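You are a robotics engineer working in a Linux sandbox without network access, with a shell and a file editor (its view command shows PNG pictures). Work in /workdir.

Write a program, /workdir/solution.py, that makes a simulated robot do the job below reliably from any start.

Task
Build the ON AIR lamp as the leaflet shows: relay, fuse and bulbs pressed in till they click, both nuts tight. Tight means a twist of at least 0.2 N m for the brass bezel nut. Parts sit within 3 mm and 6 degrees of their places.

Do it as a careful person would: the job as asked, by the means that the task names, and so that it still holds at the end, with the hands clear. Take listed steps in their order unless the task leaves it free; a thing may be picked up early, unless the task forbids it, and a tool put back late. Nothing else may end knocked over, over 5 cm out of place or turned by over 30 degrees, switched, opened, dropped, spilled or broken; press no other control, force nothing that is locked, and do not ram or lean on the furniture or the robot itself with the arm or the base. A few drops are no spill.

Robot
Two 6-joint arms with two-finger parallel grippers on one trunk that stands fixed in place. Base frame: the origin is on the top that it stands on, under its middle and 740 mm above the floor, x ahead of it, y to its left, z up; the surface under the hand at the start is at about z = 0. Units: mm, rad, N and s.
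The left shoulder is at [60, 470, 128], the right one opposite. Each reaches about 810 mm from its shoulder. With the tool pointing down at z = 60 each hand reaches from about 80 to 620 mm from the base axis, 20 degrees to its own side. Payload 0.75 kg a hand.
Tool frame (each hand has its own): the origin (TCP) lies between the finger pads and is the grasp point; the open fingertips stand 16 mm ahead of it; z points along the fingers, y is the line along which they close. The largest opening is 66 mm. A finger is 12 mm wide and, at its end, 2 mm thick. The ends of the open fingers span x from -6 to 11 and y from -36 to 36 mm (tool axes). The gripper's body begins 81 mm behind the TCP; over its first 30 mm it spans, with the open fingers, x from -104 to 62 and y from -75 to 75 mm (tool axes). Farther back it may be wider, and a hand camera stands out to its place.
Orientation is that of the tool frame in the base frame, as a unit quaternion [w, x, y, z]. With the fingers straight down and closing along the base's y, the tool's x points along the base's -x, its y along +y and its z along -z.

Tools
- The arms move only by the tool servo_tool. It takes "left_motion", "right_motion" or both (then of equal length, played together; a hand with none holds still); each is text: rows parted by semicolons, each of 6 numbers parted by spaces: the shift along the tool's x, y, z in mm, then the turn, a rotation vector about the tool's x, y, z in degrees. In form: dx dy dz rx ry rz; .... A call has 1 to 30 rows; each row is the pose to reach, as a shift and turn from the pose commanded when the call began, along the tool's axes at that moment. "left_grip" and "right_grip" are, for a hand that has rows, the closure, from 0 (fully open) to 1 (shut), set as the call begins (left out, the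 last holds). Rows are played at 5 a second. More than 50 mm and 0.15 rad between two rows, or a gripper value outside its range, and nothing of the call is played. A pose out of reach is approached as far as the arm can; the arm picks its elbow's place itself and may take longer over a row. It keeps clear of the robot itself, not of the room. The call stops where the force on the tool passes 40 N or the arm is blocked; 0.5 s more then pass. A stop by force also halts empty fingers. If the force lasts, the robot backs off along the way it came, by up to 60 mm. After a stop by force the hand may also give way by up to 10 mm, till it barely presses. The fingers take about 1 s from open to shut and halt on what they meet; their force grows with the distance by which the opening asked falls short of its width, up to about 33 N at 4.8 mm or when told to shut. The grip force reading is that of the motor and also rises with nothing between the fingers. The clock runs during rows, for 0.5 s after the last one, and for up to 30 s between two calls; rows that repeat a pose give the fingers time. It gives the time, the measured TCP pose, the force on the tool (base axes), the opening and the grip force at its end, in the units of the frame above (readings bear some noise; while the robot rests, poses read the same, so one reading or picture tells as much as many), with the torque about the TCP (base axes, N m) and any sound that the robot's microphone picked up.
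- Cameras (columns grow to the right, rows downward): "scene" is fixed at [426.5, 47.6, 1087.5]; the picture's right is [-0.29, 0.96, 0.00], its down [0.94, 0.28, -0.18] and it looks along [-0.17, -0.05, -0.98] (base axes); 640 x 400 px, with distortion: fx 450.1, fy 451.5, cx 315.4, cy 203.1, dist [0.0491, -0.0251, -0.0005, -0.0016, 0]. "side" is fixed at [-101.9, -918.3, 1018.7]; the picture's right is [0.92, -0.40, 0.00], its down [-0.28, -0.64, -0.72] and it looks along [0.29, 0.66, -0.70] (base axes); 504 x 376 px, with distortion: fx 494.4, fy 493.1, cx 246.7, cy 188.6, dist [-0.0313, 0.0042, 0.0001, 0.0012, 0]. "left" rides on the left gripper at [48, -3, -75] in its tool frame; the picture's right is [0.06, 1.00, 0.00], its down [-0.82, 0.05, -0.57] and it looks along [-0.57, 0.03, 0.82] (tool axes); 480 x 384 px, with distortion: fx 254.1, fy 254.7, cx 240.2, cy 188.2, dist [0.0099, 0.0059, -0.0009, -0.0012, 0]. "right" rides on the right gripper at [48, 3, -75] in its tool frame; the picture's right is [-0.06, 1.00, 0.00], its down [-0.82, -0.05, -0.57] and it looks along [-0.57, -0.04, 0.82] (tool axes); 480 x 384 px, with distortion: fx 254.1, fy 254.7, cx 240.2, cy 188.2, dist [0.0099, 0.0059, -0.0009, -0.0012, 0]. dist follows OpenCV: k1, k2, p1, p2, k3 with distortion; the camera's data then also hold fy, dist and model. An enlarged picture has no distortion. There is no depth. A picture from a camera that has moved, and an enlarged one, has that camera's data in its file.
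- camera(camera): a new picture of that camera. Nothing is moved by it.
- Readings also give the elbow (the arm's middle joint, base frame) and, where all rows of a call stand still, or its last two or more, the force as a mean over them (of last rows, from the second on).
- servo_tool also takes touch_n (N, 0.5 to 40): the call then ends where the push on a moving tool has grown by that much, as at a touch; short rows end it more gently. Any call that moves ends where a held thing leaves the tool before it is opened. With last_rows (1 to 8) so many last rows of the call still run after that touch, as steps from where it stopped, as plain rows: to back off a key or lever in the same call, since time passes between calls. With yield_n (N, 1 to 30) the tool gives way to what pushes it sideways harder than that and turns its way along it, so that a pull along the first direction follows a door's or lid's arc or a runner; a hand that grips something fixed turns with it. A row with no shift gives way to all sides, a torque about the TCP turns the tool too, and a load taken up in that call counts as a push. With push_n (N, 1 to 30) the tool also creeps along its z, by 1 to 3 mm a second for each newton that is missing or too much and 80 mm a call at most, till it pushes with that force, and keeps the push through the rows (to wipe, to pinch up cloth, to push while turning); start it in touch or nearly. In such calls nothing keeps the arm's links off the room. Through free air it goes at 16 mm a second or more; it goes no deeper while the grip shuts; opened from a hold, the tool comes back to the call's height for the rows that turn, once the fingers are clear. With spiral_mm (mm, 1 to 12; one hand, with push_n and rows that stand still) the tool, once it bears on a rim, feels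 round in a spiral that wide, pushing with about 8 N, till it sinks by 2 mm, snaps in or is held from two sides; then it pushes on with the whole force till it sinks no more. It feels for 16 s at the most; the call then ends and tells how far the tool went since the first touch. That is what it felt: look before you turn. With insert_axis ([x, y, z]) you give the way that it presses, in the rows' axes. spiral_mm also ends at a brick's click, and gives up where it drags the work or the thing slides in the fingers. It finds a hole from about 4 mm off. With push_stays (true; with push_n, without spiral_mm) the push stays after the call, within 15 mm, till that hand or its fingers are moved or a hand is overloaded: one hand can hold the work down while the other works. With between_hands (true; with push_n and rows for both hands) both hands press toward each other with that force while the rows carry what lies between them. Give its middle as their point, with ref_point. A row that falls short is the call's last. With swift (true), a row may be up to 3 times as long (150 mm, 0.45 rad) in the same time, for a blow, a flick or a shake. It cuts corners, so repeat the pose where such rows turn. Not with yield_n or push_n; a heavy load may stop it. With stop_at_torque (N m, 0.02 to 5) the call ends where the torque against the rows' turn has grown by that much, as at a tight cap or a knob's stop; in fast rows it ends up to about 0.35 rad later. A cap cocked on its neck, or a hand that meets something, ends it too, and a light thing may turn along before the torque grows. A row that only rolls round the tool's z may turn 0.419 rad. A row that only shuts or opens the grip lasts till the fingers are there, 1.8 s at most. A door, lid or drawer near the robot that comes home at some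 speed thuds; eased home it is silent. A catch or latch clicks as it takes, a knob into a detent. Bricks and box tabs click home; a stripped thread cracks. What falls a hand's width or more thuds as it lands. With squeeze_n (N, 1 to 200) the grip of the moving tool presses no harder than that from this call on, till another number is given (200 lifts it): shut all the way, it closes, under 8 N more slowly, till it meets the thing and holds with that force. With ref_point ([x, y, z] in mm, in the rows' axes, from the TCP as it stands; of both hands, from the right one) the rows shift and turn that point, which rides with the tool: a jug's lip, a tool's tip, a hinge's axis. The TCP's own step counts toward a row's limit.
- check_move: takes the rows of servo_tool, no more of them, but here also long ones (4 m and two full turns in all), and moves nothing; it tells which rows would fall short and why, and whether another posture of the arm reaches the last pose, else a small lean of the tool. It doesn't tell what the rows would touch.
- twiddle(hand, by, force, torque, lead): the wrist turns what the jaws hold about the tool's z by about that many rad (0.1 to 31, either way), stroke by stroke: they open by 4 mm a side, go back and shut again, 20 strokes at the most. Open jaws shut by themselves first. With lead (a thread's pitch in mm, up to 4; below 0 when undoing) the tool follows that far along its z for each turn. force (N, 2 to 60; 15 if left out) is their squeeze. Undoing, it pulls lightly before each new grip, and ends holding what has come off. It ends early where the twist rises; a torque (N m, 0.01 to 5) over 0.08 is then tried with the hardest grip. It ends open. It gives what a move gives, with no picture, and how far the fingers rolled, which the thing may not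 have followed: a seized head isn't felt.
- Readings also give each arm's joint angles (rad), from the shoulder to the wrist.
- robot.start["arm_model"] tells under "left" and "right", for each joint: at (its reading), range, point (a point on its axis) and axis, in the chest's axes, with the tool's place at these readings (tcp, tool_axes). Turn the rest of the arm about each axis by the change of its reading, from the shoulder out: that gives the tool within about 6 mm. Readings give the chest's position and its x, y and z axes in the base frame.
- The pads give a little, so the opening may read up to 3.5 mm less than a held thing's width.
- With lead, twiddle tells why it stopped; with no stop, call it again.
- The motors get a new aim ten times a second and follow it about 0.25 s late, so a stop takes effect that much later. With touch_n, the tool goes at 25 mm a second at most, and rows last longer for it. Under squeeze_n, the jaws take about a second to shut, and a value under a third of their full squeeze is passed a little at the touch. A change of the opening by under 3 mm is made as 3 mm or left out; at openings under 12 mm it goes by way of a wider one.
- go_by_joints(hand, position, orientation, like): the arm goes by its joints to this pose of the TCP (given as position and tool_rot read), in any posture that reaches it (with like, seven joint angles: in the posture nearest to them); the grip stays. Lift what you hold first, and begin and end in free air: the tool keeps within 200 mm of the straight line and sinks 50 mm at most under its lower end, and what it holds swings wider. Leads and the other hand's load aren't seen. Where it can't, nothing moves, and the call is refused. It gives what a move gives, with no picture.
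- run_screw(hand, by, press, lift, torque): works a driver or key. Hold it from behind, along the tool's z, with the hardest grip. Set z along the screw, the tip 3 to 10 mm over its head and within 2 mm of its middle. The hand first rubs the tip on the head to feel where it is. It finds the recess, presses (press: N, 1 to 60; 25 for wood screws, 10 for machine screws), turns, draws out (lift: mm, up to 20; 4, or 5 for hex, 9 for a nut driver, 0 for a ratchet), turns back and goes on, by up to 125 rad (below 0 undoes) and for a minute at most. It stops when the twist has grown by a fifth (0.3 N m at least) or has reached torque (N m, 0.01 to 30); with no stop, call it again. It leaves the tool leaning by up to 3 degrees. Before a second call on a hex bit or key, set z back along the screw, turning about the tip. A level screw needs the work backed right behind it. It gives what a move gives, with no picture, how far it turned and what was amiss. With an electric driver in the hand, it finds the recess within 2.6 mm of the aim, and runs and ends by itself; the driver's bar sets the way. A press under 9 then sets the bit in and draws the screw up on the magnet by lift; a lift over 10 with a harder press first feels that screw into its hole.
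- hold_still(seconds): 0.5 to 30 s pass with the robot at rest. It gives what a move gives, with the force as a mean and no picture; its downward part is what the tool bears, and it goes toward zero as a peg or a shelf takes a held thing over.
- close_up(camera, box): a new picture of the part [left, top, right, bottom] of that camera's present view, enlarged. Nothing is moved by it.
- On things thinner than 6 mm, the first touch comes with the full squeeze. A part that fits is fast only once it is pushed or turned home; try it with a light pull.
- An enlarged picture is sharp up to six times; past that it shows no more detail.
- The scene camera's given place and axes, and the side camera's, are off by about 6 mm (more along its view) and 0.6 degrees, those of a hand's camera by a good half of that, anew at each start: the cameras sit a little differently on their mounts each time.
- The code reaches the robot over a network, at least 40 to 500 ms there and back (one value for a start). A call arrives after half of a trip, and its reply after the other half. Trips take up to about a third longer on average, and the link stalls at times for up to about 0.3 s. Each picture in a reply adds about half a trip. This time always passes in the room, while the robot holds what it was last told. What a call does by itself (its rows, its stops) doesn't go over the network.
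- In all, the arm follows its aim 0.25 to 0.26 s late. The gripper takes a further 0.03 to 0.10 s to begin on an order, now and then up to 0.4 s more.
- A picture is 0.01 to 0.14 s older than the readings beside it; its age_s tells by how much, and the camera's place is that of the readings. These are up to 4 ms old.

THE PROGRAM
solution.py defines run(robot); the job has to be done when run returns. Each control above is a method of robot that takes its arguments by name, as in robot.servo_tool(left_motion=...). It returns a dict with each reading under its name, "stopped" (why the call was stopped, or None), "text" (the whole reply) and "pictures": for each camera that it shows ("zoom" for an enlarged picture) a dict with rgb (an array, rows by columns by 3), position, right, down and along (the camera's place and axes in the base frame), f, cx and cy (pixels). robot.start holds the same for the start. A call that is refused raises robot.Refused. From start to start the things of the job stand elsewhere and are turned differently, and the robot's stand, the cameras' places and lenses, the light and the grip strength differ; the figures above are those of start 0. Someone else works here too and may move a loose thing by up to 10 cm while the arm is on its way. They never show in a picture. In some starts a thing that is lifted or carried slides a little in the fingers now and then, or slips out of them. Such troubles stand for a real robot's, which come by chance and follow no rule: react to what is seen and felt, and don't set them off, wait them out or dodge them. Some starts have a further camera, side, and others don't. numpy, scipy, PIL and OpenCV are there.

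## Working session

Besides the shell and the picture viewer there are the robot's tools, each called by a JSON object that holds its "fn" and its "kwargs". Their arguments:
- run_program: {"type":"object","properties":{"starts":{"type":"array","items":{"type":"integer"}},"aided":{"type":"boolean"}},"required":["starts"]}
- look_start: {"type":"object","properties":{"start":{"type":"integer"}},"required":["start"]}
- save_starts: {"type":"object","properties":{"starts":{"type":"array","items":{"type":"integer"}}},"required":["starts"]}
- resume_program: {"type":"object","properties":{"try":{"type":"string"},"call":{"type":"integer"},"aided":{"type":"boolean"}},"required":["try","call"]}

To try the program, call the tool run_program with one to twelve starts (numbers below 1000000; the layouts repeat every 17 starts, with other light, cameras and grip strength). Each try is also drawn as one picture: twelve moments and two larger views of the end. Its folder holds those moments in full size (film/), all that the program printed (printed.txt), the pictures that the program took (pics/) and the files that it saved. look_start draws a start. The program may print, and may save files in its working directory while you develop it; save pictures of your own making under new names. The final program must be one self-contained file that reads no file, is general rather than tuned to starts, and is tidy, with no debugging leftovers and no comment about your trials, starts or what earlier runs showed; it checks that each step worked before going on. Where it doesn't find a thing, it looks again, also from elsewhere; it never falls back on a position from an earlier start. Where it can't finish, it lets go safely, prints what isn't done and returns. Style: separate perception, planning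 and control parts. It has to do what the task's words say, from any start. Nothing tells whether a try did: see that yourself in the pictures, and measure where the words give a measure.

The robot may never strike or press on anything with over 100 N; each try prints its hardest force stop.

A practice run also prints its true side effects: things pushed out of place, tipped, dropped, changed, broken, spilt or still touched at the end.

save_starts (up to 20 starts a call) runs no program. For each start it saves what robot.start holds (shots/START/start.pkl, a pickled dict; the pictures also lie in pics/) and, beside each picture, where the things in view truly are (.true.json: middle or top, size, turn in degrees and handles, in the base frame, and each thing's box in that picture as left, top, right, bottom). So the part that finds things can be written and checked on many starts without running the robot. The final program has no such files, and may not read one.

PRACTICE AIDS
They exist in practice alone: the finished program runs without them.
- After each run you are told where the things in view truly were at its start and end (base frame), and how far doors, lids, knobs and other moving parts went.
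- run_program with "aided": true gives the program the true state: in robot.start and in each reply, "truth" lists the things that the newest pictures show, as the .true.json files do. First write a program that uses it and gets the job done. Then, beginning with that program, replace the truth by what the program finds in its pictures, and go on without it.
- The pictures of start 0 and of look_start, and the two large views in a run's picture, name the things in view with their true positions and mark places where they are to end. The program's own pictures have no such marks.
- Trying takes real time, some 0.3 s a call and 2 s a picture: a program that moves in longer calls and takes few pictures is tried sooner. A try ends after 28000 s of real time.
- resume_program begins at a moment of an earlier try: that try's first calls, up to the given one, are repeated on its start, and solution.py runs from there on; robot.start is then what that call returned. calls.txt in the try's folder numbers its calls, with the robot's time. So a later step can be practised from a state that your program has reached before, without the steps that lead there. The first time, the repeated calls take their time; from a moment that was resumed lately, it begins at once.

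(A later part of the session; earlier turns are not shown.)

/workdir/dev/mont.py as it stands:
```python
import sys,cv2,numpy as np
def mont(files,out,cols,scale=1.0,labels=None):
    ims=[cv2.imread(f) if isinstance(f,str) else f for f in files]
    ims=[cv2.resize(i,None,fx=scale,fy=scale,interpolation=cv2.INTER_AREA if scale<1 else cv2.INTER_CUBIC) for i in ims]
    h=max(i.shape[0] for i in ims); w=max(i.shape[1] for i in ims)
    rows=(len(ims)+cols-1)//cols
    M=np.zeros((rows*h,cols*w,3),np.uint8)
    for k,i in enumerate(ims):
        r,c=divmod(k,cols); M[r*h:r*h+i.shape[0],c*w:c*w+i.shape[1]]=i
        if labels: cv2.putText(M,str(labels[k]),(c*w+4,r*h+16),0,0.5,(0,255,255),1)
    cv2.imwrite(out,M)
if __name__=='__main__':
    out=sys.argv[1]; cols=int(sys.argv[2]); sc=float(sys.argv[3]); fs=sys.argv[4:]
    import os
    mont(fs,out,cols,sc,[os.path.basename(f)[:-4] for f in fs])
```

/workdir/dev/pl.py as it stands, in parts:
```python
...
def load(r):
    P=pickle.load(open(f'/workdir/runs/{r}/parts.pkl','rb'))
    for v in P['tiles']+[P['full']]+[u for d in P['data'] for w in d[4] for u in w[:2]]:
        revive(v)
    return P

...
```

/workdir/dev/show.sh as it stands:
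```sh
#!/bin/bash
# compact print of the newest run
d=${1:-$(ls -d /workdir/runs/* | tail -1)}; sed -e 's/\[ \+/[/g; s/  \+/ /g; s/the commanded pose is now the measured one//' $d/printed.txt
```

```bash
cd /workdir; for s in 1 3 7 10 11 13; do echo == $s; bash dev/show.sh runs/030_start$s | grep -E "Setback|LAMP|stopped|While|real|Not done|built|no click|tight|Trace|Error" | cut -c1-230; done
```

```text
== 1
 [357 servo_tool] stopped in row 1 (right hand): the force on the tool passed its limit at 43 N (the readings are from after the stop);  
Setback: the arm was stopped: stopped in row 1 (right hand): the force on the tool passed its limit at 43 N (the readings are from after the stop); .
Setback: the fuse cannot be taken where it lies.
Setback: the fuse cannot be taken where it lies.
Setback: the fuse cannot be taken where it lies.
Setback: the fuse cannot be taken where it lies.
Setback: the fuse cannot be taken where it lies.
Setback: the fuse cannot be taken where it lies.
ck 227 Not done: fuse, bulb, bulb, bulb, bulb, bulb, grid, lens A, lens N, lens I, lens O, lens R, bezel, nut, nut.
real 457 cpu 48
== 3
 [918 servo_tool] the left tool went since the first touch: [0.7, 0.9, -4.7] | stopped in row 3 (left hand): it sank and bears again, or is held from two sides;  
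 [1270 servo_tool] the left tool went since the first touch: [-1.6, 1.7, -5.2] | stopped in row 3 (left hand): it sank and bears again, or is held from two sides;  
 [1543 servo_tool] stopped in row 16 (left hand): the torque grew by the amount asked;  
 tight [0. 0.29 0.31 0.27 0.35 0.34]
 [1768 servo_tool] stopped in row 7 (right hand): the torque grew by the amount asked;  
 [1783 servo_tool] stopped in row 4 (right hand): the held thing left the tool;  
 not tight [0. 0.09 0.1 0.13 0.18 0.12 0.21 0.21 0.23 0.01 0.06 0.05 0.02 -0.01 0.03 0.04]
 [1814 servo_tool] stopped in row 3 (right hand): the torque grew by the amount asked;  
 not tight [0. 0.06 0.07 0.09 0.1 0.06 0.08 0.08 0.08 0.12 0.1 0.12 0.17 0.05 0.24 0.32]
 [1849 servo_tool] stopped in row 3 (right hand): the torque grew by the amount asked;  
 tight [0. 0.26 0.23 0.3 0.31 0.4 0.36]
The lamp is built.
real 2588 cpu 103
== 7
 [1190 servo_tool] the right tool went since the first touch: [-0.1, -0.8, -5.4] | stopped in row 3 (right hand): it sank and bears again, or is held from two sides;  
 not tight [0. 0.13 0.16]
 [1565 servo_tool] stopped in row 4 (left hand): the torque grew by the amount asked;  
 [1574 servo_tool] stopped in row 4 (left hand): the held thing left the tool;  
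 not tight [0. 0.24 0.2 -0.1 -0.04 0.01 -0.03 0.02 0.03 -0.02 0.06 0.01 -0.03 0.04 0.02 0.03]
 [1602 servo_tool] stopped in row 3 (left hand): the torque grew by the amount asked;  
 [1604 servo_tool] stopped in row 4 (left hand): the held thing left the tool;  
 not tight [0. 0.02 0.03 0. -0.02 -0.01 0. -0.01 -0.03 0.05 0. -0.04 0. 0.03 -0.01 0.02]
 [1640 servo_tool] stopped in row 1 (left hand): the force on the tool passed its limit at 46 N (the readings are from after the stop);  
Setback: the fingers missed the nut.
 LAMP MOVED [-2.97 6. 0. 0. 0. 1.01]
 [1672 servo_tool] stopped in row 2 (left hand): the torque grew by the amount asked;  
 tight [0. 0.3 0.32 0.36 0.19 0.16 0.17 -0.02 -0.02 0.07 0.21 0.37 0.42]
 [1881 servo_tool] stopped in row 7 (right hand): the held thing left the tool;  
 not tight [0. 0. -0.05 0.05 0.02 -0.05 0.04 0.01 0.04 0.01 0.06 -0.02 0.02 0.03 0. -0.02]
 [1920 servo_tool] stopped in row 25 (right hand): the torque grew by the amount asked;  
 not tight [0. 0.14 0.23 0.32 0.31 0.32 0.36 0.27 0.12]
 [1942 servo_tool] stopped in row 3 (right hand): the torque grew by the amount asked;  
 not tight [0. -0.02 -0.01 0. 0. 0. -0.05 -0.04 0. 0.02 -0.01 0. -0.03 0. 0.01 -0.03]
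Setback: the fingers missed the nut.
 LAMP MOVED [-4.95 -8.84 0. 0. 0. -3.85]
 [2012 servo_tool] stopped in row 3 (right hand): the torque grew by the amount asked;  
 tight [0. 0.25 0.37 0.45]
The lamp is built.
real 2685 cpu 120
== 10
Setback: a pose is out of reach.
 [769 servo_tool] the left tool went since the first touch: [-0.6, 1.8, -14.6] | stopped in row 3 (left hand): it sank and bears again, or is held from two sides;  
 [910 servo_tool] the right tool went since the first touch: [-1.2, -2.2, -5.2] | stopped in row 3 (right hand): it sank and bears again, or is held from two sides;  
 [1204 servo_tool] the left tool went since the first touch: [0.6, -0.4, -21.9] | stopped in row 3 (left hand): it sank and bears again, or is held from two sides;  
 [1401 servo_tool] stopped in row 23 (left hand): the torque grew by the amount asked;  
 tight [0. 0.3 0.33 0.26 0.29 0.35 0.34]
 [1583 servo_tool] stopped in row 18 (right hand): the torque grew by the amount asked;  
 [1602 servo_tool] stopped in row 3 (right hand): the held thing left the tool;  
 not tight [0. 0.19 0.27 0.29 0.24 0.29 0.31 0.32 0.01 0.06 0.13 0.3 0.32 0.27 0.03 0.03]
 [1616 servo_tool] stopped in row 3 (right hand): the torque grew by the amount asked;  
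 tight [0. 0.29 0.33 0.34 0.35]
The lamp is built.
real 2185 cpu 101
== 11
Setback: the fuse is not where it was seen.
 [998 servo_tool] stopped in row 6 (left hand): the held thing left the tool;  
Setback: the arm was stopped: stopped in row 6 (left hand): the held thing left the tool; .
 [1843 servo_tool] stopped in row 26 (left hand): the torque grew by the amount asked;  
 not tight [0. 0.23 0.28]
 [1860 servo_tool] stopped in row 3 (left hand): the torque grew by the amount asked;  
 [1880 servo_tool] stopped in row 3 (left hand): the held thing left the tool;  
 not tight [0. 0.2 0.29 0.32 0.23 0.14 -0.12 -0.05 0.11 0.38 -0.01 0.07 0. 0.01 0. 0. ]
Setback: the fingers missed the nut.
 [1904 servo_tool] stopped in row 1 (left hand): the force on the tool passed its limit at 40 N (the readings are from after the stop);  
 LAMP MOVED [-4.04 -0.11 0. 0. 0. 0.52]
 [1937 servo_tool] stopped in row 3 (left hand): the torque grew by the amount asked;  
 tight [0. 0.25 0.39 0.38]
 [2014 servo_tool] the right tool went since the first touch: [1.3, -0.7, -9.0] | stopped in row 3 (right hand): it sank and bears again, or is held from two sides;  
 [2114 servo_tool] stopped in row 8 (right hand): the torque grew by the amount asked;  
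 not tight [0. 0.01 0.08 0.05 0.04 0.02 0.06 0.12 0.09 0.11 0.12 0.09 0.09 0.06 0.06 0.05]
 [2155 servo_tool] stopped in row 8 (right hand): the torque grew by the amount asked;  
 not tight [0. 0.03 0.07 0.03 0.03 0.06 0.12 0.11 0.1 0.11 0.1 0.12 0.02 0.04 0. 0.04]
 [2235 servo_tool] stopped in row 6 (right hand): the torque grew by the amount asked;  
 not tight [0. 0.06 -0.01 0.05 0.05 0.04 0.02 0.07 0. 0.07 0.04 0.02 0.04 0.03 0.04 0.08]
Setback: the fingers missed the nut.
 LAMP MOVED [-5.25 -5.7 0. 0. 0. -2.84]
 [2322 servo_tool] stopped in row 2 (right hand): the torque grew by the amount asked;  
 tight [0. 0.33 0.33 0.39 0.35]
The lamp is built.
real 3388 cpu 133
== 13
 [564 servo_tool] the right tool went since the first touch: [-1.1, -1.7, -7.5] | stopped in row 3 (right hand): it sank and bears again, or is held from two sides;  
Setback: the bulb is not where it was seen.
Setback: the bulb is not where it was seen.
Setback: the bulb is not where it was seen.
Setback: the bulb is not where it was seen.
Setback: the bulb is not where it was seen.
Setback: the bulb cannot be taken where it lies.
Setback: the bulb is not where it was seen.
ck 463 Not done: bulb, grid, lens A, lens N, lens I, lens O, lens R, bezel, nut, nut.
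real 1293 cpu 99
```

```bash
cd /workdir; bash dev/show.sh runs/030_start1 | grep -E -B12 -A12 "^Setback: the arm was" | cut -c1-250; cat runs/030_start1/calls.txt | sed -n 150,175p | cut -c1-150
```

```text
 push 24 [-0.26 -0.1 -0.3 ] [1. -2.5 22.5]
 inserted [-0.26 -0.1 -0.3 ] 0.68 [1. -2.5 22.5]
 seat [-0.06 -0.28] 0.84 664
 #9 inspect relay score 0.96 moved [0.1 -0.1 0.1] [-0.5 0.4 -0.8] cal 0.7/0.09(0.86,447)
 height 0.2 
ck 130 SEAT fuse [-14. 24.] t=311
 plan fuse: right lean 55B w14.1 gap 7 G[18.4 0. 25. ] cost 0.4+1.0+1.1 
 #10 examine fuse score 0.77 moved [-0.7 -0.4 0.6] [0.5 0.5 0.2] cal 0.3/0.11(0.94,230)
 plan fuse: right lean 55B w14.1 gap 7 G[18.4 0. 23.5] cost 0.5+0.8+1.1 
 #11 hover fuse score 0.71 moved [0.1 -0.1 -0.1] [0. 0. -0.1] cal 0.5/0.15(0.87,104)
 [357 servo_tool] stopped in row 1 (right hand): the force on the tool passed its limit at 43 N (the readings are from after the stop);  
 resume True [0.08 0. 0.08]
Setback: the arm was stopped: stopped in row 1 (right hand): the force on the tool passed its limit at 43 N (the readings are from after the stop); .
ck 154 frame base 0.98 [-0.23 -0.04 0.66 -0.11 -0.31 -0.05]
 frame grid 1.0 [-35.21 -66.02 0.43 0.01 0.22 -1.88]
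 frame bezel 0.98 [0.09 0.07 -0.21 0.01 -0.01 -0.01]
 survey: gr[,75,-66] be[203,,,0] O[-90,-95] I[193,438] R[,21,330] A[-113,,239] N[,-30,-414] fu[,,39,-225] nu[,119,-304] nu[,243,-375] bu[,,86,-390] bu[,63,432] bu[118,417] bu[210,232] bu[,,46,-300]
SEAT fuse [-14. 24.] t=368
Setback: the fuse cannot be taken where it lies.
ck 167 frame base 0.97 [-0.24 -0.04 0.68 -0.11 -0.3 -0.05]
 frame grid 1.0 [-0.01 0. 0.01 0. 0. 0. ]
 frame bezel 0.98 [0.06 0.01 -0.11 0.04 0.01 0.02]
 survey: gr[,75,-66] be[203,,,0] O[-90,-95] I[193,438] R[,21,330] A[-113,,239] N[,-30,-414] fu[,,39,-225] nu[,119,-304] nu[,243,-375] bu[,,86,-390] bu[,63,432] bu[118,417] bu[210,232] bu[,,46,-300]
SEAT fuse [-14. 24.] t=381
Setback: the fuse cannot be taken where it lies.
150 356.7 s servo_tool
151 357.9 s go_by_joints
152 359.3 s hold_still
153 361.0 s servo_tool
154 363.2 s servo_tool
155 368.0 s servo_tool
156 368.4 s camera
157 369.1 s close_up
158 369.7 s close_up
159 370.4 s close_up
160 371.1 s close_up
161 371.7 s close_up
162 372.4 s close_up
163 373.1 s close_up
164 373.7 s close_up
165 374.4 s close_up
166 378.8 s hold_still
167 380.6 s servo_tool
168 381.0 s camera
169 381.7 s close_up
170 382.4 s close_up
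171 383.0 s close_up
172 383.7 s close_up
173 384.4 s close_up
174 385.0 s close_up
175 385.7 s close_up
```

View /workdir/runs/030_start1/film.png

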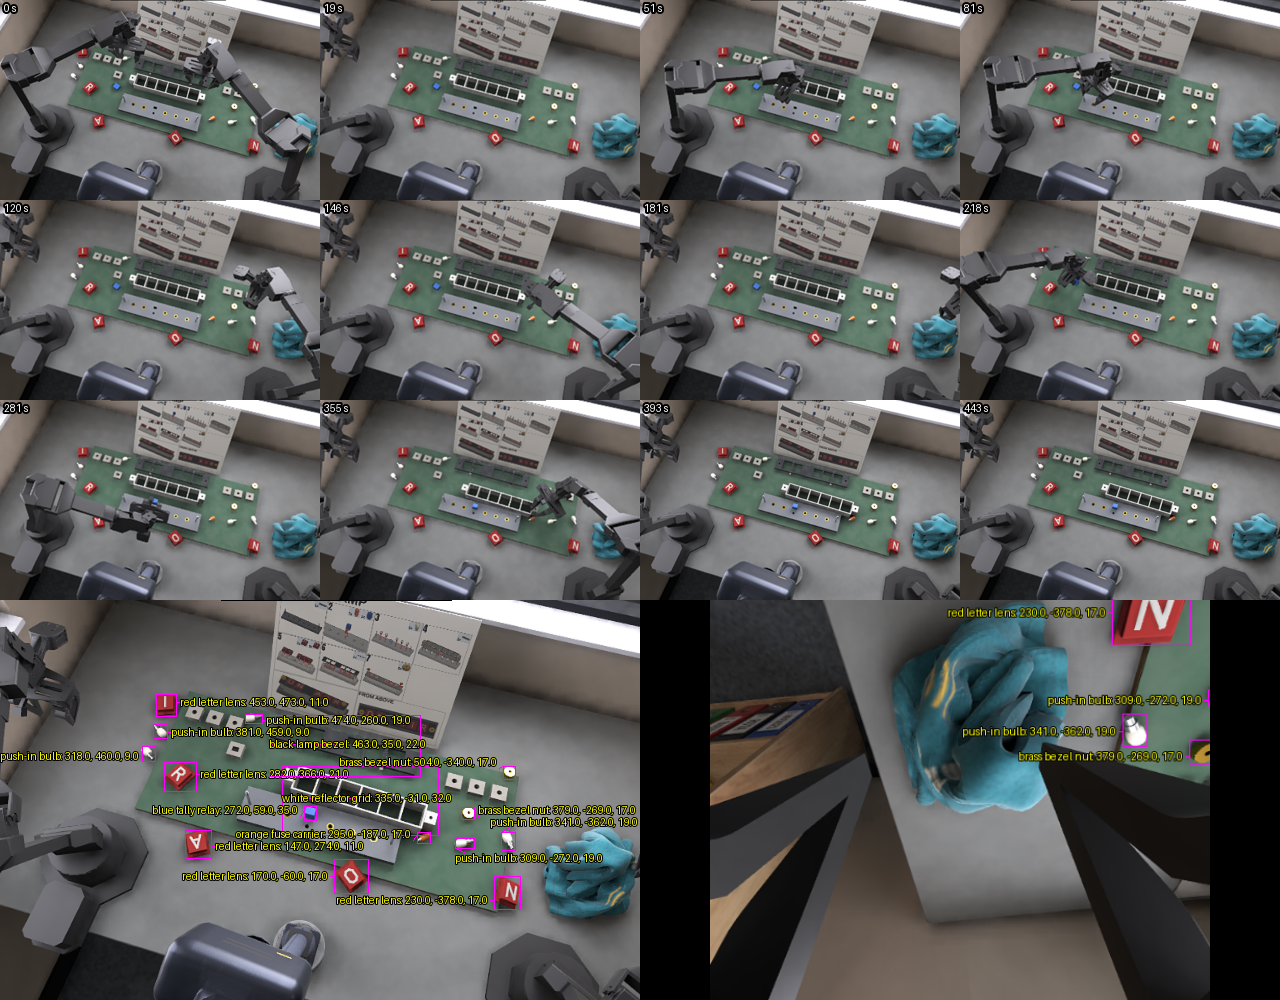

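```bash
cd /workdir; sed -n 122,152p runs/030_start1/calls.txt | tr '\n' ';'; ls runs/030_start1/pics | grep png | tail -75 | head -30 | tr '\n' ' '; ls runs/030_start1
```

```text
122 294.6 s servo_tool;123 296.5 s servo_tool;124 298.5 s servo_tool;125 299.8 s servo_tool;126 302.0 s servo_tool;127 304.1 s servo_tool;128 309.8 s servo_tool;129 311.2 s hold_still;130 311.6 s camera;131 319.6 s servo_tool;132 324.7 s servo_tool;133 326.1 s hold_still;134 326.5 s camera;135 333.9 s servo_tool;136 336.1 s servo_tool;137 337.5 s hold_still;138 337.9 s camera;139 343.6 s servo_tool;140 345.0 s hold_still;141 345.5 s camera;142 347.4 s servo_tool;143 348.6 s servo_tool;144 349.7 s servo_tool;145 350.9 s servo_tool;146 352.0 s servo_tool;147 353.1 s servo_tool;148 354.3 s servo_tool;149 355.4 s servo_tool;150 356.7 s servo_tool;151 357.9 s go_by_joints;152 359.3 s hold_still;087_right.png 094_left.png 097_left.png 101_left.png 108_left.png 111_left.png 120_left.png 125_left.png 128_left.png 139_left.png 144_left.png 159_left.png 164_right.png 169_right.png 172_right.png 188_scene.png 189_zoom.png 190_zoom.png 191_zoom.png 192_zoom.png 193_zoom.png 194_zoom.png 195_zoom.png 196_zoom.png 197_zoom.png 200_scene.png 201_zoom.png 202_zoom.png 203_zoom.png 204_zoom.png calls.txt
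ck0069.pkl
ck0130.pkl
ck0154.pkl
ck0167.pkl
ck0179.pkl
ck0191.pkl
ck0203.pkl
ck0215.pkl
ck0227.pkl
film
film.png
fit007.pkl
fit007a.jpg
fit011.pkl
fit011a.jpg
pics
printed.txt
solution.py
```

```bash
cd /workdir; p=runs/030_start1/pics; python dev/mont.py view/a.png 3 0.9 $p/139_left.png $p/144_left.png $p/159_left.png $p/164_right.png $p/169_right.png $p/172_right.png
```

```text
(no output)
```

View /workdir/view/a.png

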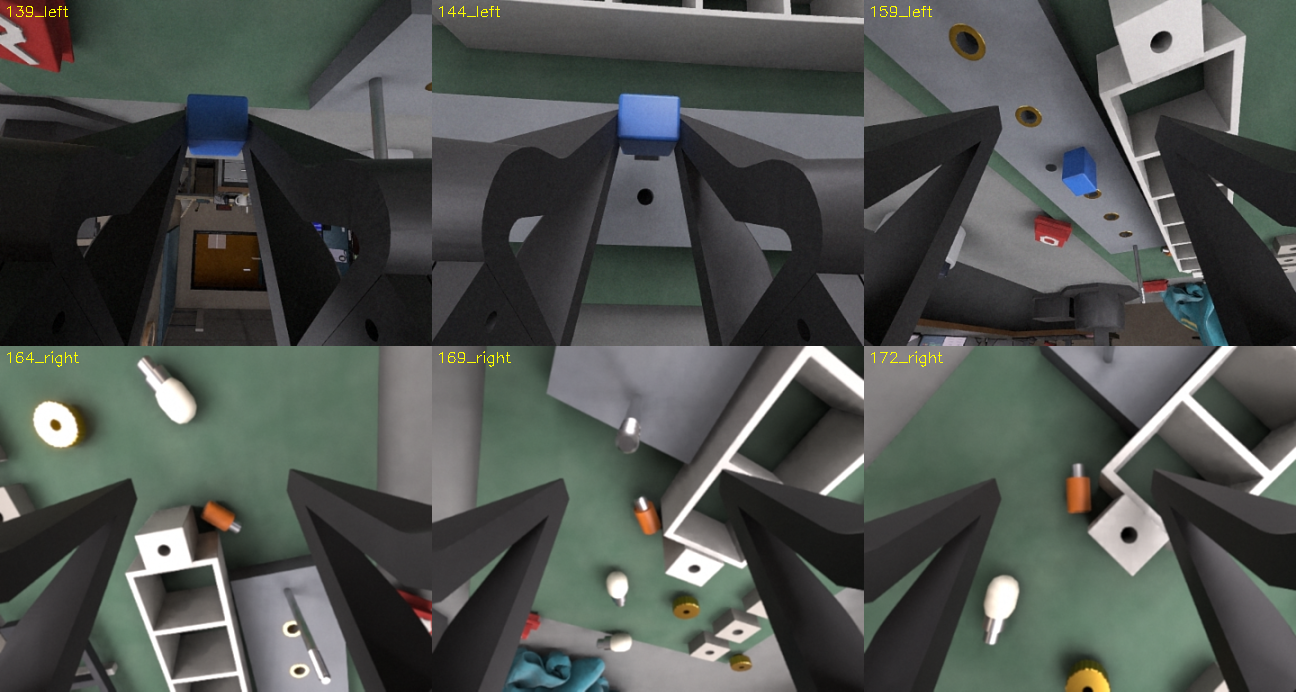

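```bash
cd /workdir; bash dev/show.sh runs/030_start13 | grep -E "survey|examine bulb|plan bulb|Setback|SEAT" | tail -36 | cut -c1-200 | sed 's/gr.*nu/../'; ls runs/030_start13/*.jpg | tail -14 | tr '\n' ' '
```

```text
 plan bulb: left lean 65B w18.1 gap 4 G[23.8 0. 23.6] cost 1.2+1.1+1.0 
 #26 examine bulb score 0.81 moved [-3. 1. 0.1] [-0.4 0.2 -0.8] cal 0.2/0.07(0.95,166)
 plan bulb: left lean 45A w18.1 gap 7 G[-15. 0. 32.] cost 0.7+1.3+0.2 
ck 316 SEAT bulb [0. -120.] t=664
 plan bulb: right lean 55B w18.1 gap 7 G[23.7 0. 25.7] cost 1.5+1.0+0.6 
 #31 examine bulb score 0.52 moved [-0.6 0.4 0.8] [0. -1.8 2.9] cal 0.8/0.16(0.98,84)
Setback: the bulb is not where it was seen.
 survey: ..[,128,-234] bu[,,84,-442]
SEAT bulb [0. -120.] t=694
 plan bulb: right lean 65B w18.1 gap 7 G[26. 0. 21.7] cost 2.0+1.0+1.1 
 #32 examine bulb score 0.17 moved [4.9 7.7 -0.4] [-1.6 -9.4 16.6] cal 0.6/0.08(0.95,83)
Setback: the bulb is not where it was seen.
 survey: ..[,128,-234] bu[,,66,-531]
SEAT bulb [0. -120.] t=726
 plan bulb: right lean 45A w18.1 gap 7 G[-15. 0. 29.] cost 1.8+1.1+0.2 
 #33 examine bulb score 0.11 moved [6.3 -3.7 0.6] [-1.8 3.2 -57. ] cal 0.0/0.00(0.00,1)
Setback: the bulb is not where it was seen.
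 survey: ..[,128,-234] bu[,,83,-419]
SEAT bulb [0. -120.] t=759
 plan bulb: right lean 45B w18.1 gap 7 G[19. 0. 24.] cost 0.0+1.0+0.3 
 #34 examine bulb score 0.36 moved [0.9 -6.1 -4.2] [-2.1 -18.7 50.3] cal 0.4/0.16(0.90,108)
Setback: the bulb is not where it was seen.
 survey: ..[,128,-234] bu[,,83,-422]
SEAT bulb [0. -120.] t=790
 plan bulb: right lean 55B w18.1 gap 4 G[23.7 0. 19.2] cost 2.1+0.9+0.6 
 #35 examine bulb score 0.37 moved [1.2 -2.7 -3.8] [-0.6 -2.7 -0.8] cal 0.3/0.18(0.95,105)
Setback: the bulb is not where it was seen.
 survey: ..[,128,-234]
 survey: ..[,128,-234]
SEAT bulb [0. -120.] t=876
Setback: the bulb cannot be taken where it lies.
 survey: ..[,128,-234] bu[,,83,-420]
SEAT bulb [0. -120.] t=879
 plan bulb: right lean 45B w18.1 gap 7 G[20.7 0. 25.7] cost 0.0+1.0+0.3 
 #36 examine bulb score 0.36 moved [1. -5.7 -3.7] [-3.2 -17.5 50. ] cal 0.4/0.12(0.97,113)
Setback: the bulb is not where it was seen.
runs/030_start13/fit027a.jpg runs/030_start13/fit029a.jpg runs/030_start13/fit031a.jpg runs/030_start13/fit031b.jpg runs/030_start13/fit032a.jpg runs/030_start13/fit032b.jpg runs/030_start13/fit033a.jpg runs/030_start13/fit033b.jpg runs/030_start13/fit034a.jpg runs/030_start13/fit034b.jpg runs/030_start13/fit035a.jpg runs/030_start13/fit035b.jpg runs/030_start13/fit036a.jpg runs/030_start13/fit036b.jpg 
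```

```bash
cd /workdir; p=runs/030_start13; python dev/mont.py view/a.png 4 0.65 $p/fit031a.jpg $p/fit031b.jpg $p/fit032a.jpg $p/fit032b.jpg $p/fit034a.jpg $p/fit034b.jpg $p/fit035a.jpg $p/fit035b.jpg; ls $p/pics | grep png | tail -32 | tr '\n' ' '
```

```text
455_zoom.png 456_zoom.png 457_zoom.png 458_zoom.png 459_zoom.png 460_zoom.png 461_zoom.png 462_scene.png 463_zoom.png 464_zoom.png 465_zoom.png 466_zoom.png 467_zoom.png 468_zoom.png 469_zoom.png 470_zoom.png 473_left.png 476_left.png 479_left.png 482_left.png 485_left.png 490_scene.png 491_zoom.png 492_zoom.png 493_zoom.png 494_zoom.png 495_zoom.png 496_zoom.png 497_zoom.png 498_zoom.png 501_right.png 505_right.png 
```

View /workdir/view/a.png

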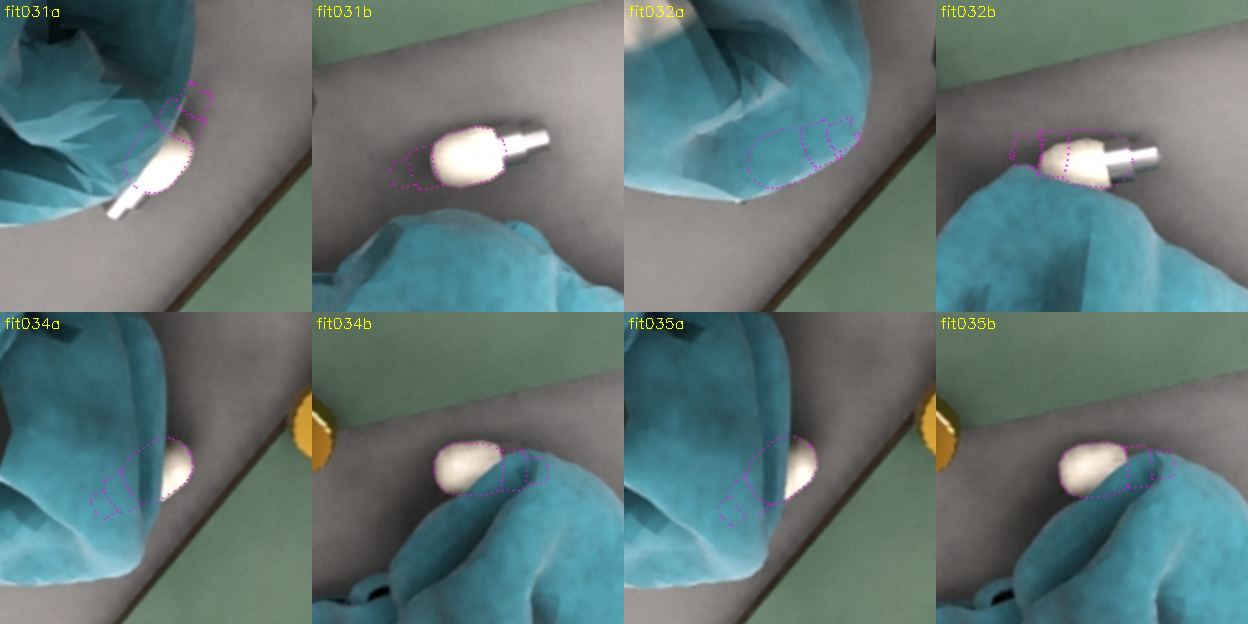

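```bash
cd /workdir; ls shots | tr '\n' ' '; ls shots/13 shots/13/pics; python - <<'E'
import json,glob
for s in range(17):
    names={}
    for f in glob.glob(f'/workdir/shots/{s}/pics/*.true.json')+glob.glob(f'/workdir/shots/{s}/*.true.json'):
        d=json.load(open(f)); d=d['things'] if isinstance(d,dict) else d
        for t in d:
            n=t['name']
            if not any(k in n for k in ('lens','bulb','nut','relay','fuse','grid','bezel')): names[n]=({k:v for k,v in t.items() if k in('middle','size','top')})
    print(s,names)
E
python dev/mont.py view/a.png 4 0.55 $(for s in 0 1 2 3 4 5 6 7 8 9 10 11 12 13 14 15 16; do ls shots/$s/pics/*scene.png; done)
```

```text
0 1 10 11 12 13 14 15 16 2 3 4 5 6 7 8 9 shots/13:
pics
start.pkl

shots/13/pics:
000_left.json
000_left.png
000_left.true.json
000_right.json
000_right.png
000_right.true.json
000_scene.json
000_scene.png
000_scene.true.json
000_side.json
000_side.png
000_side.true.json
0 {}
1 {}
2 {}
3 {}
4 {}
5 {}
6 {}
7 {}
8 {}
9 {}
10 {}
11 {}
12 {}
13 {}
14 {}
15 {}
16 {}
```

View /workdir/view/a.png

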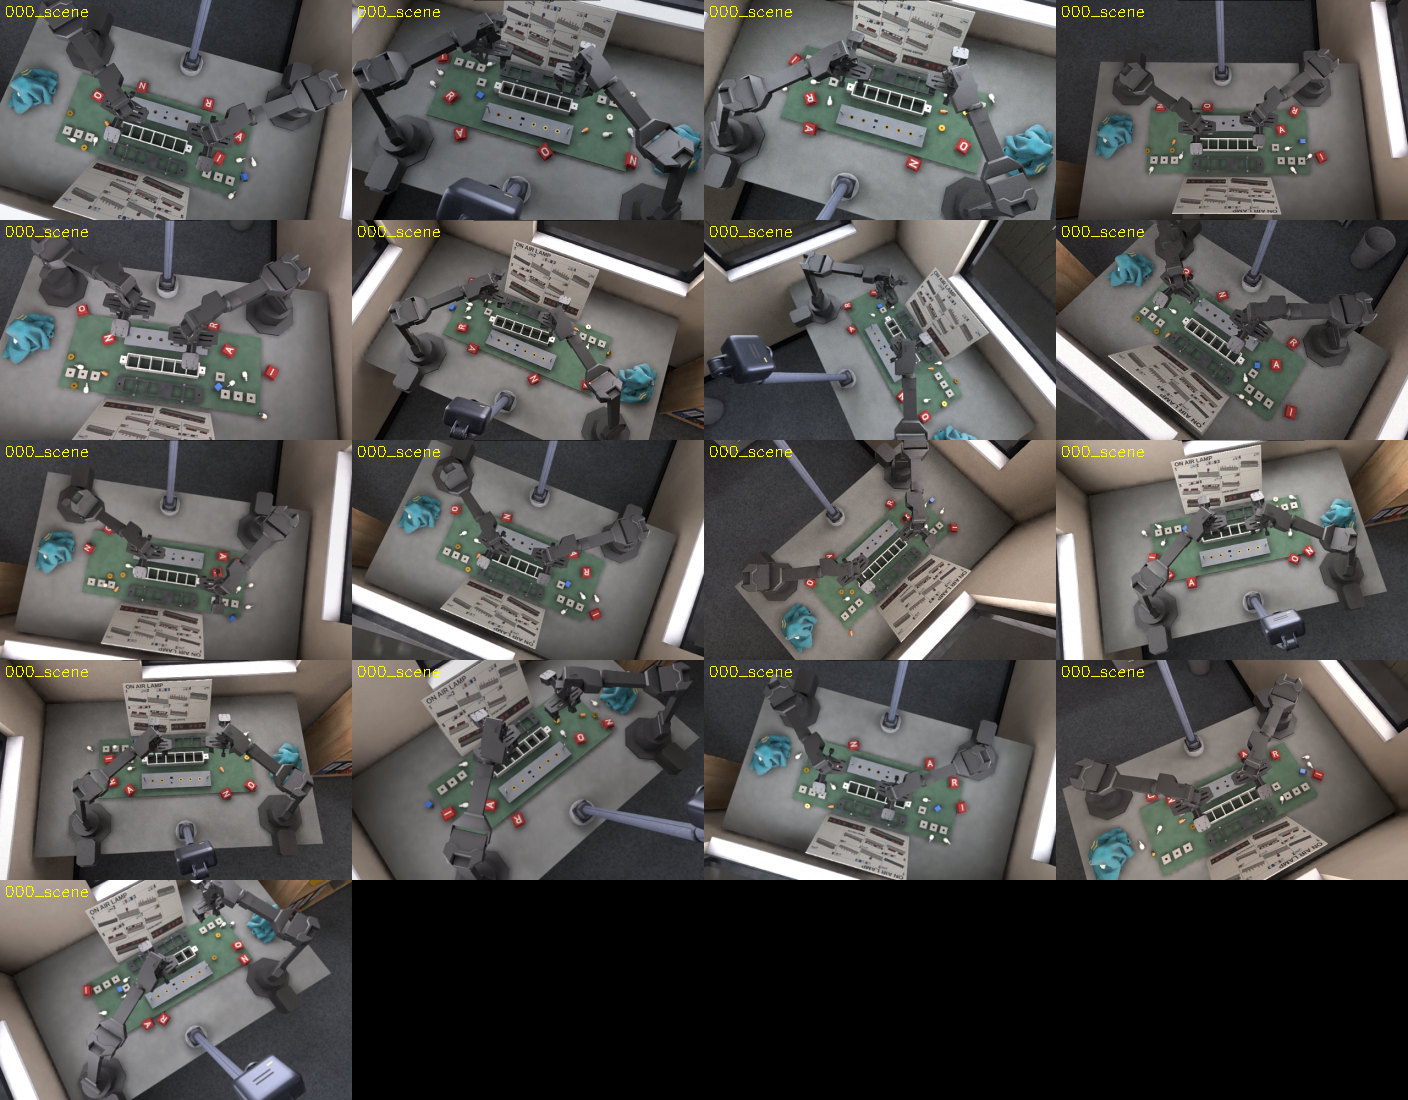

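```bash
cd /workdir; for s in 7 11; do echo == $s; bash dev/show.sh runs/030_start$s | sed -n '/SEAT nut/,$p' | grep -vE "^ #.*(hover|examine|in hand)|plan|grasp off|frame |survey" | cut -c1-125 | sed 's/stopped in row//; s/servo_tool//; s/the torque grew by the amount asked/TORQ/' | head -75; done
```

```text
== 7
ck 687 SEAT nut [0. 158.] t=1348
 seat [0.13 0.13] 0.9 41
 lined up 0.57 7 sunk 2.73 [-0.31 -0.44] [-4.8 -14.5 -1.9]
 inserted [-0.14 -0. 6.21] 0.37 [4.7 16.9 -1.3]
 seat [-0.19 0.06] 0.98 45
 #95 inspect nut score 0.94 moved [-0. -0. 6.4] [-0.2 -0. 0. ] cal 0.3/0.06(0.97,113)
 height 6.42 
 stroke 165.11 0.03 24.5 [-0.59 0.3 -2.2 ]
 stroke 164.61 0.0 23.4 [-0.26 -0.78 0.7 ]
 stroke 164.77 0.0 23.0 [-1.27 -0.74 1.12]
 stroke 164.72 0.03 23.0 [0.16 -1.39 -2.52]
 stroke 164.62 0.06 23.0 [-1.71 -1.26 1.24]
 stroke 164.3 0.02 23.0 [-1.3 -0.96 -2.31]
 stroke 163.69 0.17 23.0 [-2.02 -0.2 1.17]
 not tight [0. 0.13 0.16]
 [1565 ]  4 (left hand): TORQ;  
 resume True [0.02 -0.03 0.04]
 stroke -133.39 -0.01 23.0 [-4.46 -3.79 1.01]
 [1574 ]  4 (left hand): the held thing left the tool;  
 resume True [-0.09 0.11 0.03]
 not tight [0. 0.24 0.2 -0.1 -0.04 0.01 -0.03 0.02 0.03 -0.02 0.06 0.01 -0.03 0.04 0.02 0.03]
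 [1602 ]  3 (left hand): TORQ;  
 resume True [0.14 -0.14 -0.07]
 stroke -144.62 0.1 18.0 [-3.06 -9.05 -0.5 ]
 [1604 ]  4 (left hand): the held thing left the tool;  
 resume True [0. 0. 0.]
 not tight [0. 0.02 0.03 0. -0.02 -0.01 0. -0.01 -0.03 0.05 0. -0.04 0. 0.03 -0.01 0.02]
 [1640 ]  1 (left hand): the force on the tool passed its limit at 46 N (the readings are from after 
 resume True [-0.07 -0. -0.01]
Setback: the fingers missed the nut.
 LAMP MOVED [-2.97 6. 0. 0. 0. 1.01]
SEAT nut [0. 158.] t=1651
 seat [-0.37 -0.8 ] 0.91 145
 #96 inspect nut score 0.91 moved [-0.1 0.1 0.3] [-0.1 0. 0. ] cal 1.0/0.10(0.94,239)
 height 0.33 
 [1672 ]  2 (left hand): TORQ;  
 resume True [0.02 0.01 -0. ]
 stroke -163.2 0.03 24.5 [-0.14 0.13 -1.22]
 tight [0. 0.3 0.32 0.36 0.19 0.16 0.17 -0.02 -0.02 0.07 0.21 0.37 0.42]
 seat [-0.34 -0.15] 0.9 110
 #97 inspect nut score 0.90 moved [0. -0.1 -0.5] [-0.5 -0.1 0. ] cal 0.7/0.06(0.91,275)
 height -0.42 
ck 882 SEAT nut [0. -158.] t=1698
 seat [0.34 -1.13] 0.99 138
 lined up 0.45 3 sunk 6.42 [-0.12 -0.32] [-1.1 -2.9 0.2]
 inserted [-0.27 -0.06 5.77] 0.07 [4.1 6.1 -0.2]
 seat [0.04 -1.03] 0.95 131
 #103 inspect nut score 0.93 moved [0. 0. 5.9] [-0. -0.1 0. ] cal 1.2/0.16(0.93,214)
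 height 5.86 
 stroke 164.22 0.04 24.5 [-0.11 -1.16 -3.83]
 stroke 164.48 0.05 23.0 [-1.76 0.29 0.38]
 stroke 164.52 0.02 23.0 [-1.44 2.33 -3.13]
 stroke 164.73 -0.02 23.0 [-4.05 1.92 1.03]
 stroke 164.21 0.12 23.0 [-2.66 2.85 -0.58]
 stroke 164.62 -0.01 23.0 [-3.04 0.74 -0.99]
 [1881 ]  7 (right hand): the held thing left the tool;  
 resume True [0.09 0.18 0.06]
 stroke -78.48 0.02 0.0 [12.02 -6.4 2.92]
 not tight [0. 0. -0.05 0.05 0.02 -0.05 0.04 0.01 0.04 0.01 0.06 -0.02 0.02 0.03 0. -0.02]
 [1920 ]  25 (right hand): TORQ;  
 resume True [0.01 -0.04 -0.03]
 stroke 149.11 -0.03 23.0 [-4.01 0.87 -3.13]
 not tight [0. 0.14 0.23 0.32 0.31 0.32 0.36 0.27 0.12]
 [1942 ]  3 (right hand): TORQ;  
 resume True [-0.82 1.19 0.69]
 stroke -159.62 0.0 0.0 [1.19 5.32 4.16]
 not tight [0. -0.02 -0.01 0. 0. 0. -0.05 -0.04 0. 0.02 -0.01 0. -0.03 0. 0.01 -0.03]
Setback: the fingers missed the nut.
 LAMP MOVED [-4.95 -8.84 0. 0. 0. -3.85]
SEAT nut [0. -158.] t=1990
 seat [0.11 -0.88] 0.99 174
 #104 inspect nut score 0.91 moved [0. -0.1 0.4] [0. -0.2 0. ] cal 1.1/0.17(0.98,307)
 height 0.44 
 [2012 ]  3 (right hand): TORQ;  
 resume True [0.15 -0.07 0.07]
== 11
ck 775 SEAT nut [0. 158.] t=1594
 seat [0.16 -0.1 ] 0.96 46
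 lined up 0.34 1 sunk 0.12 [-0.18 -0.04] [1.5 2.3 3.5]
 [1679 ] the right tool went since the first touch: [-1.4, -1.1, -2.4] 
 resume True [0.12 -0.05 0.1 ]
 inserted [-1.83 -0.91 5.29] 0.6 [-1.2 -2.4 -1.5]
 seat [-2.25 -1.75] 0.91 46
 #98 inspect nut score 0.89 moved [0. 0. 5.3] [0.2 0. 0. ] cal 0.3/0.09(0.62,122)
 height 5.37 
 stroke 164.59 0.03 23.2 [-0.58 -1.36 2.22]
 stroke 164.62 0.0 23.2 [-4.71 1.42 -2.76]
 stroke 164.71 0.01 24.3 [-1.82 -1.56 1.12]
 stroke 163.99 0.07 23.2 [-1.85 -1.41 -2.05]
 stroke 164.48 0.04 24.1 [-2.65 -0.81 0.63]
 stroke 164.49 0.04 23.2 [-2.59 -0.56 -3.19]
 stroke 164.36 0.07 23.2 [-2.85 -0.53 -0.59]
 [1843 ]  26 (left hand): TORQ;  
 resume True [-0.03 0.01 -0.03]
 stroke 162.78 0.01 23.2 [-1.35 -0.98 0.74]
 not tight [0. 0.23 0.28]
 [1860 ]  3 (left hand): TORQ;  
 resume True [0.01 -0.05 0.05]
 stroke -147.3 0.0 23.2 [-3.94 -2.77 -1.62]
 [1880 ]  3 (left hand): the held thing left the tool;  
 resume True [0. 0. 0.]
 not tight [0. 0.2 0.29 0.32 0.23 0.14 -0.12 -0.05 0.11 0.38 -0.01 0.07 0. 0.01 0. 0. ]
Setback: the fingers missed the nut.
 [1904 ]  1 (left hand): the force on the tool passed its limit at 40 N (the readings are from after 
 resume True [0.25 0.04 -0.18]
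 LAMP MOVED [-4.04 -0.11 0. 0. 0. 0.52]
SEAT nut [0. 158.] t=1913
 seat [-0.26 0.54] 0.9 181
 #99 inspect nut score 0.94 moved [0. 0. 0.] [0.5 0.2 0. ] cal 0.3/0.13(0.94,338)
 height 0.07 
 [1937 ]  3 (left hand): TORQ;  
 resume True [0.03 -0.14 -0.17]
 stroke -141.52 0.02 23.2 [-0.18 -0.17 -2.62]
 tight [0. 0.25 0.39 0.38]
 seat [-0.32 0.13] 0.96 110
 #100 inspect nut score 0.85 moved [-0.1 0.1 0.1] [0.4 0.3 0. ] cal 0.6/0.07(0.90,275)
 height 0.11 
ck 931 SEAT nut [0. -158.] t=1952
 seat [0.27 0.59] 0.79 125
 lined up 0.22 2 sunk -0.09 [-0.1 0.36] [-3.2 -5.4 9.5]
 [2014 ] the right tool went since the first touch: [1.3, -0.7, -9.0] |  3 (right hand): it sank and 
 resume True [-0.03 -0.05 0.08]
 inserted [1.11 -0.07 6.07] 0.43 [2.5 3.4 0.6]
 seat [0.55 0.51] 0.77 133
 #106 inspect nut score 0.77 moved [0.1 0. 6.3] [-0.5 0. 0. ] cal 1.1/0.05(0.91,213)
 height 6.36 
 stroke 164.62 0.08 24.7 [-0.05 -1.3 -2.63]
 stroke 164.21 0.08 23.2 [-1.85 0.42 0.51]
 stroke 164.32 0.03 23.2 [-1.63 2.2 -2.47]
 stroke 164.78 0.04 23.2 [-4.95 2.19 1.6 ]
 [2114 ]  8 (right hand): TORQ;  
 resume True [0.03 0. -0.02]
 stroke -71.49 -0.05 22.4 [-0.64 -5.84 -0.12]
 not tight [0. 0.01 0.08 0.05 0.04 0.02 0.06 0.12 0.09 0.11 0.12 0.09 0.09 0.06 0.06 0.05]
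 [2155 ]  8 (right hand): TORQ;  
 resume True [-0.01 0. 0. ]
 stroke -72.19 -0.02 22.4 [0.01 -5.03 0.53]
 not tight [0. 0.03 0.07 0.03 0.03 0.06 0.12 0.11 0.1 0.11 0.1 0.12 0.02 0.04 0. 0.04]
 stroke 164.09 0.07 21.1 [-3.57 5.35 1.08]
 stroke 164.33 0.06 23.2 [-3.92 1.91 -0.25]
 [2235 ]  6 (right hand): TORQ;  
 resume True [0.13 0.35 0.06]
 stroke -103.99 0.03 0.0 [11.08 -5.28 1.55]
 not tight [0. 0.06 -0.01 0.05 0.05 0.04 0.02 0.07 0. 0.07 0.04 0.02 0.04 0.03 0.04 0.08]
Setback: the fingers missed the nut.
 LAMP MOVED [-5.25 -5.7 0. 0. 0. -2.84]
SEAT nut [0. -158.] t=2294
 seat [2. 0.39] 0.98 174
 #107 inspect nut score 0.91 moved [-0.1 -0.1 0.5] [-0.2 -0.2 0. ] cal 1.3/0.04(0.97,313)
 height 0.55 
 [2322 ]  2 (right hand): TORQ;  
```

```bash
cd /workdir; f(){ bash dev/show.sh runs/030_start$1 | grep -vE "^ frame |survey|resume" | cut -c1-135; }; f 11 | grep -B9 -A8 "^Setback: the arm was"; echo; f 10 | grep -B7 -A3 "^Setback: a pose"; for s in 3 7 10 11; do echo == $s; f $s | sed -n '/SEAT grid/,/SEAT nut/p' | grep -E "SEAT|lined|inserted|height|pressed" | sed 's/ck [0-9]* //; s/SEAT//; s/\[[^]]*\] t=/t=/; s/ lined up/ L/; s/ inserted/ I/' | awk '/ L /{printf " L %s/%s sunk %s", $2,$3,$5; next} / I /{printf " I %s %s %s", $2,$3,$4; next} /height/{print " h", $2; next} {printf "%s", $0}'; done
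```

```text
 #48 inspect bulb score 0.84 moved [0. 0. 0.6] [0.1 -0.3 0. ] cal 1.1/0.18(0.98,285)
 height 0.62 
ck 439 SEAT grid [0. 0.] t=949
 plan grid: left lean 12B w58 gap 7 G[8.2 0. 29.3] cost 0.0+0.3+0.0 
 #49 examine grid score 1.00 moved [0.3 -0.2 -0.7] [-0.2 0.2 -0. ] cal 0.9/0.07(0.97,231)
 plan grid: left lean 12B w58 gap 7 G[8.2 0. 29.3] cost 0.0+0.3+0.0 
 #50 hover grid score 0.99 moved [-0.1 0. 0.1] [0. -0.1 -0.1] cal 0.6/0.13(0.93,244)
 grasp off [0.55 -0.07 -0.55] closed 57.6 58
 [998 servo_tool] stopped in row 6 (left hand): the held thing left the tool;  
Setback: the arm was stopped: stopped in row 6 (left hand): the held thing left the tool; .
ck 461 frame base 0.81 [0.23 -0.8 0.5 -0.03 -0.65 0.01]
SEAT grid [0. 0.] t=1012
 plan grid: left lean 25B w58 gap 7 G[14.7 0. 27.2] cost 0.0+0.3+0.0 
 #51 examine grid score 0.99 moved [0.1 0. -0.1] [0. 0.3 -0.1] cal 0.7/0.05(0.97,236)
 plan grid: left lean 25B w58 gap 7 G[14.7 0. 27.2] cost 0.0+0.3+0.0 
 #52 hover grid score 0.99 moved [-0. 0. 0.1] [-0.1 0.1 0. ] cal 0.5/0.04(0.93,223)
 grasp off [-0.17 -0.45 -0.26] closed 57.6 58
 #53 in hand grid score 0.99 moved [-0.2 0.1 -0.1] [0.1 -0.1 -0. ] cal 0.5/0.14(0.96,46)

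 seat [0.02 -0.04] 0.99 281
 #10 inspect fuse score 0.72 moved [0. 0.1 0.7] [0.1 -0.1 0. ] cal 0.3/0.15(0.97,258)
 height 0.66 
ck 149 SEAT bulb [0. -24.] t=307
 plan bulb: left lean 65B w18.1 gap 4 G[26. 0. 24.7] cost 1.1+1.1+1.4 
 #11 examine bulb score 0.83 moved [-0.2 0.4 -0.1] [-0.1 -0.2 -0.5] cal 0.7/0.11(0.92,244)
 plan bulb: left lean 65B w18.1 gap 7 G[26. 0. 21.7] cost 0.7+1.0+1.4 
Setback: a pose is out of reach.
ck 161 frame base 0.91 [-1.57 0.23 -0.95 0.36 3.01 -0.06]
SEAT bulb [0. -24.] t=342
 plan bulb: right lean 45A w18.1 gap 7 G[-16.7 0. 30.7] cost 0.8+1.1+0.3 
== 3
 grid t=776 L 0.46/1 sunk 5.9 I [0.49 -0.34 0.15] h 0.05
 lens A t=853 L 0.35/2 sunk 1.52 I [0.68 1.07 -0.06] h 0.7
 lens N t=930 L 0.64/9 sunk 2.39 I [0.48 1.06 -0.41] h 0.85
 I I t=1011  L 0.24/7 sunk 4.73 I [0.69 0.13 0.03] h 0.04
 lens O t=1084 L 0.51/4 sunk 4.9 I [0.39 -0.41 0.09] h 0.25
 lens R t=1147 L 0.37/5 sunk 0.76 I [-0.89 0.7 0.84] h -0.76
 bezel t=1286 L 0.41/3 sunk 6.44 I [0.55 -0.81 0.21] h 0.48
 nut t=1338== 7
 grid t=842 L 0.58/7 sunk 4.61 I [-0.04 -0.38 -0.01] h -0.11
 lens A t=914 L 0.31/2 sunk 5.13 I [0.53 -0.22 1.05] h 0.26
 lens N t=974 L 0.48/5 sunk 2.3 I [-0.1 0.58 -0.5 h 0.23
 I I t=1052  L 0.44/3 sunk 2.03 I [-0.36 -0.76 -0.17] h 0.26
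 lens O t=1118 L 0.38/1 sunk 1.27 I [0.02 2.59 0.25] h -0.08
 lens R t=1206 L 0.33/3 sunk 4.45 I [-0.27 -0.59 -0.05] h 0.33
 bezel t=1297 L 0.49/6 sunk 4.04 I [-0.43 -0.08 0.01] h 0.6
 nut t=1348== 10
 grid t=718 L 0.54/6 sunk 0.41 I [-0.5 -0.47 0.23] h 0.22
 lens A t=787 L 0.46/2 sunk 4.12 I [0.1 -0.33 -0.47] h -0.38
 lens N t=843 L 0.42/2 sunk 1.6 I [-0.87 0.2 0.1 h 0.28
 I I t=919  L 0.41/3 sunk 4.2 I [0.15 -0.19 -0.29] h -0.06
 lens O t=986 L 0.38/7 sunk 1.25 I [0.38 0.18 -0. h 0.2
 lens R t=1082 L 0.41/7 sunk 5.01 I [0.82 -0.46 -0.25] h 0.47
 bezel t=1163 L 0.46/4 sunk 0.81 I [0.16 -0.37 0.47] h 0.52
 nut t=1213== 11
 grid t=949 grid t=1012 L 0.49/2 sunk 5.58 I [0.05 -0.01 0.08] h 0.39
 lens A t=1092 L 0.39/2 sunk 4.05 I [0.77 -0.49 -0.54] h -0.31
 lens N t=1149 L 0.5/12 sunk 1.28 I [0.28 -0.41 -0.62] h -0.07
 I I t=1254  L 0.18/2 sunk 2.08 I [0.18 0.12 0.05] h -0.13
 lens O t=1327 L 0.57/11 sunk 1.96 I [-0.08 0.65 -0.3 h -0.06
 lens R t=1416 L 0.6/11 sunk 0.91 I [0.91 -1.88 0.03] h 0.25
 bezel t=1526 L 0.53/9 sunk 3.68 I [-0.12 -0.58 0.07] h 0.13
 nut t=1594
```

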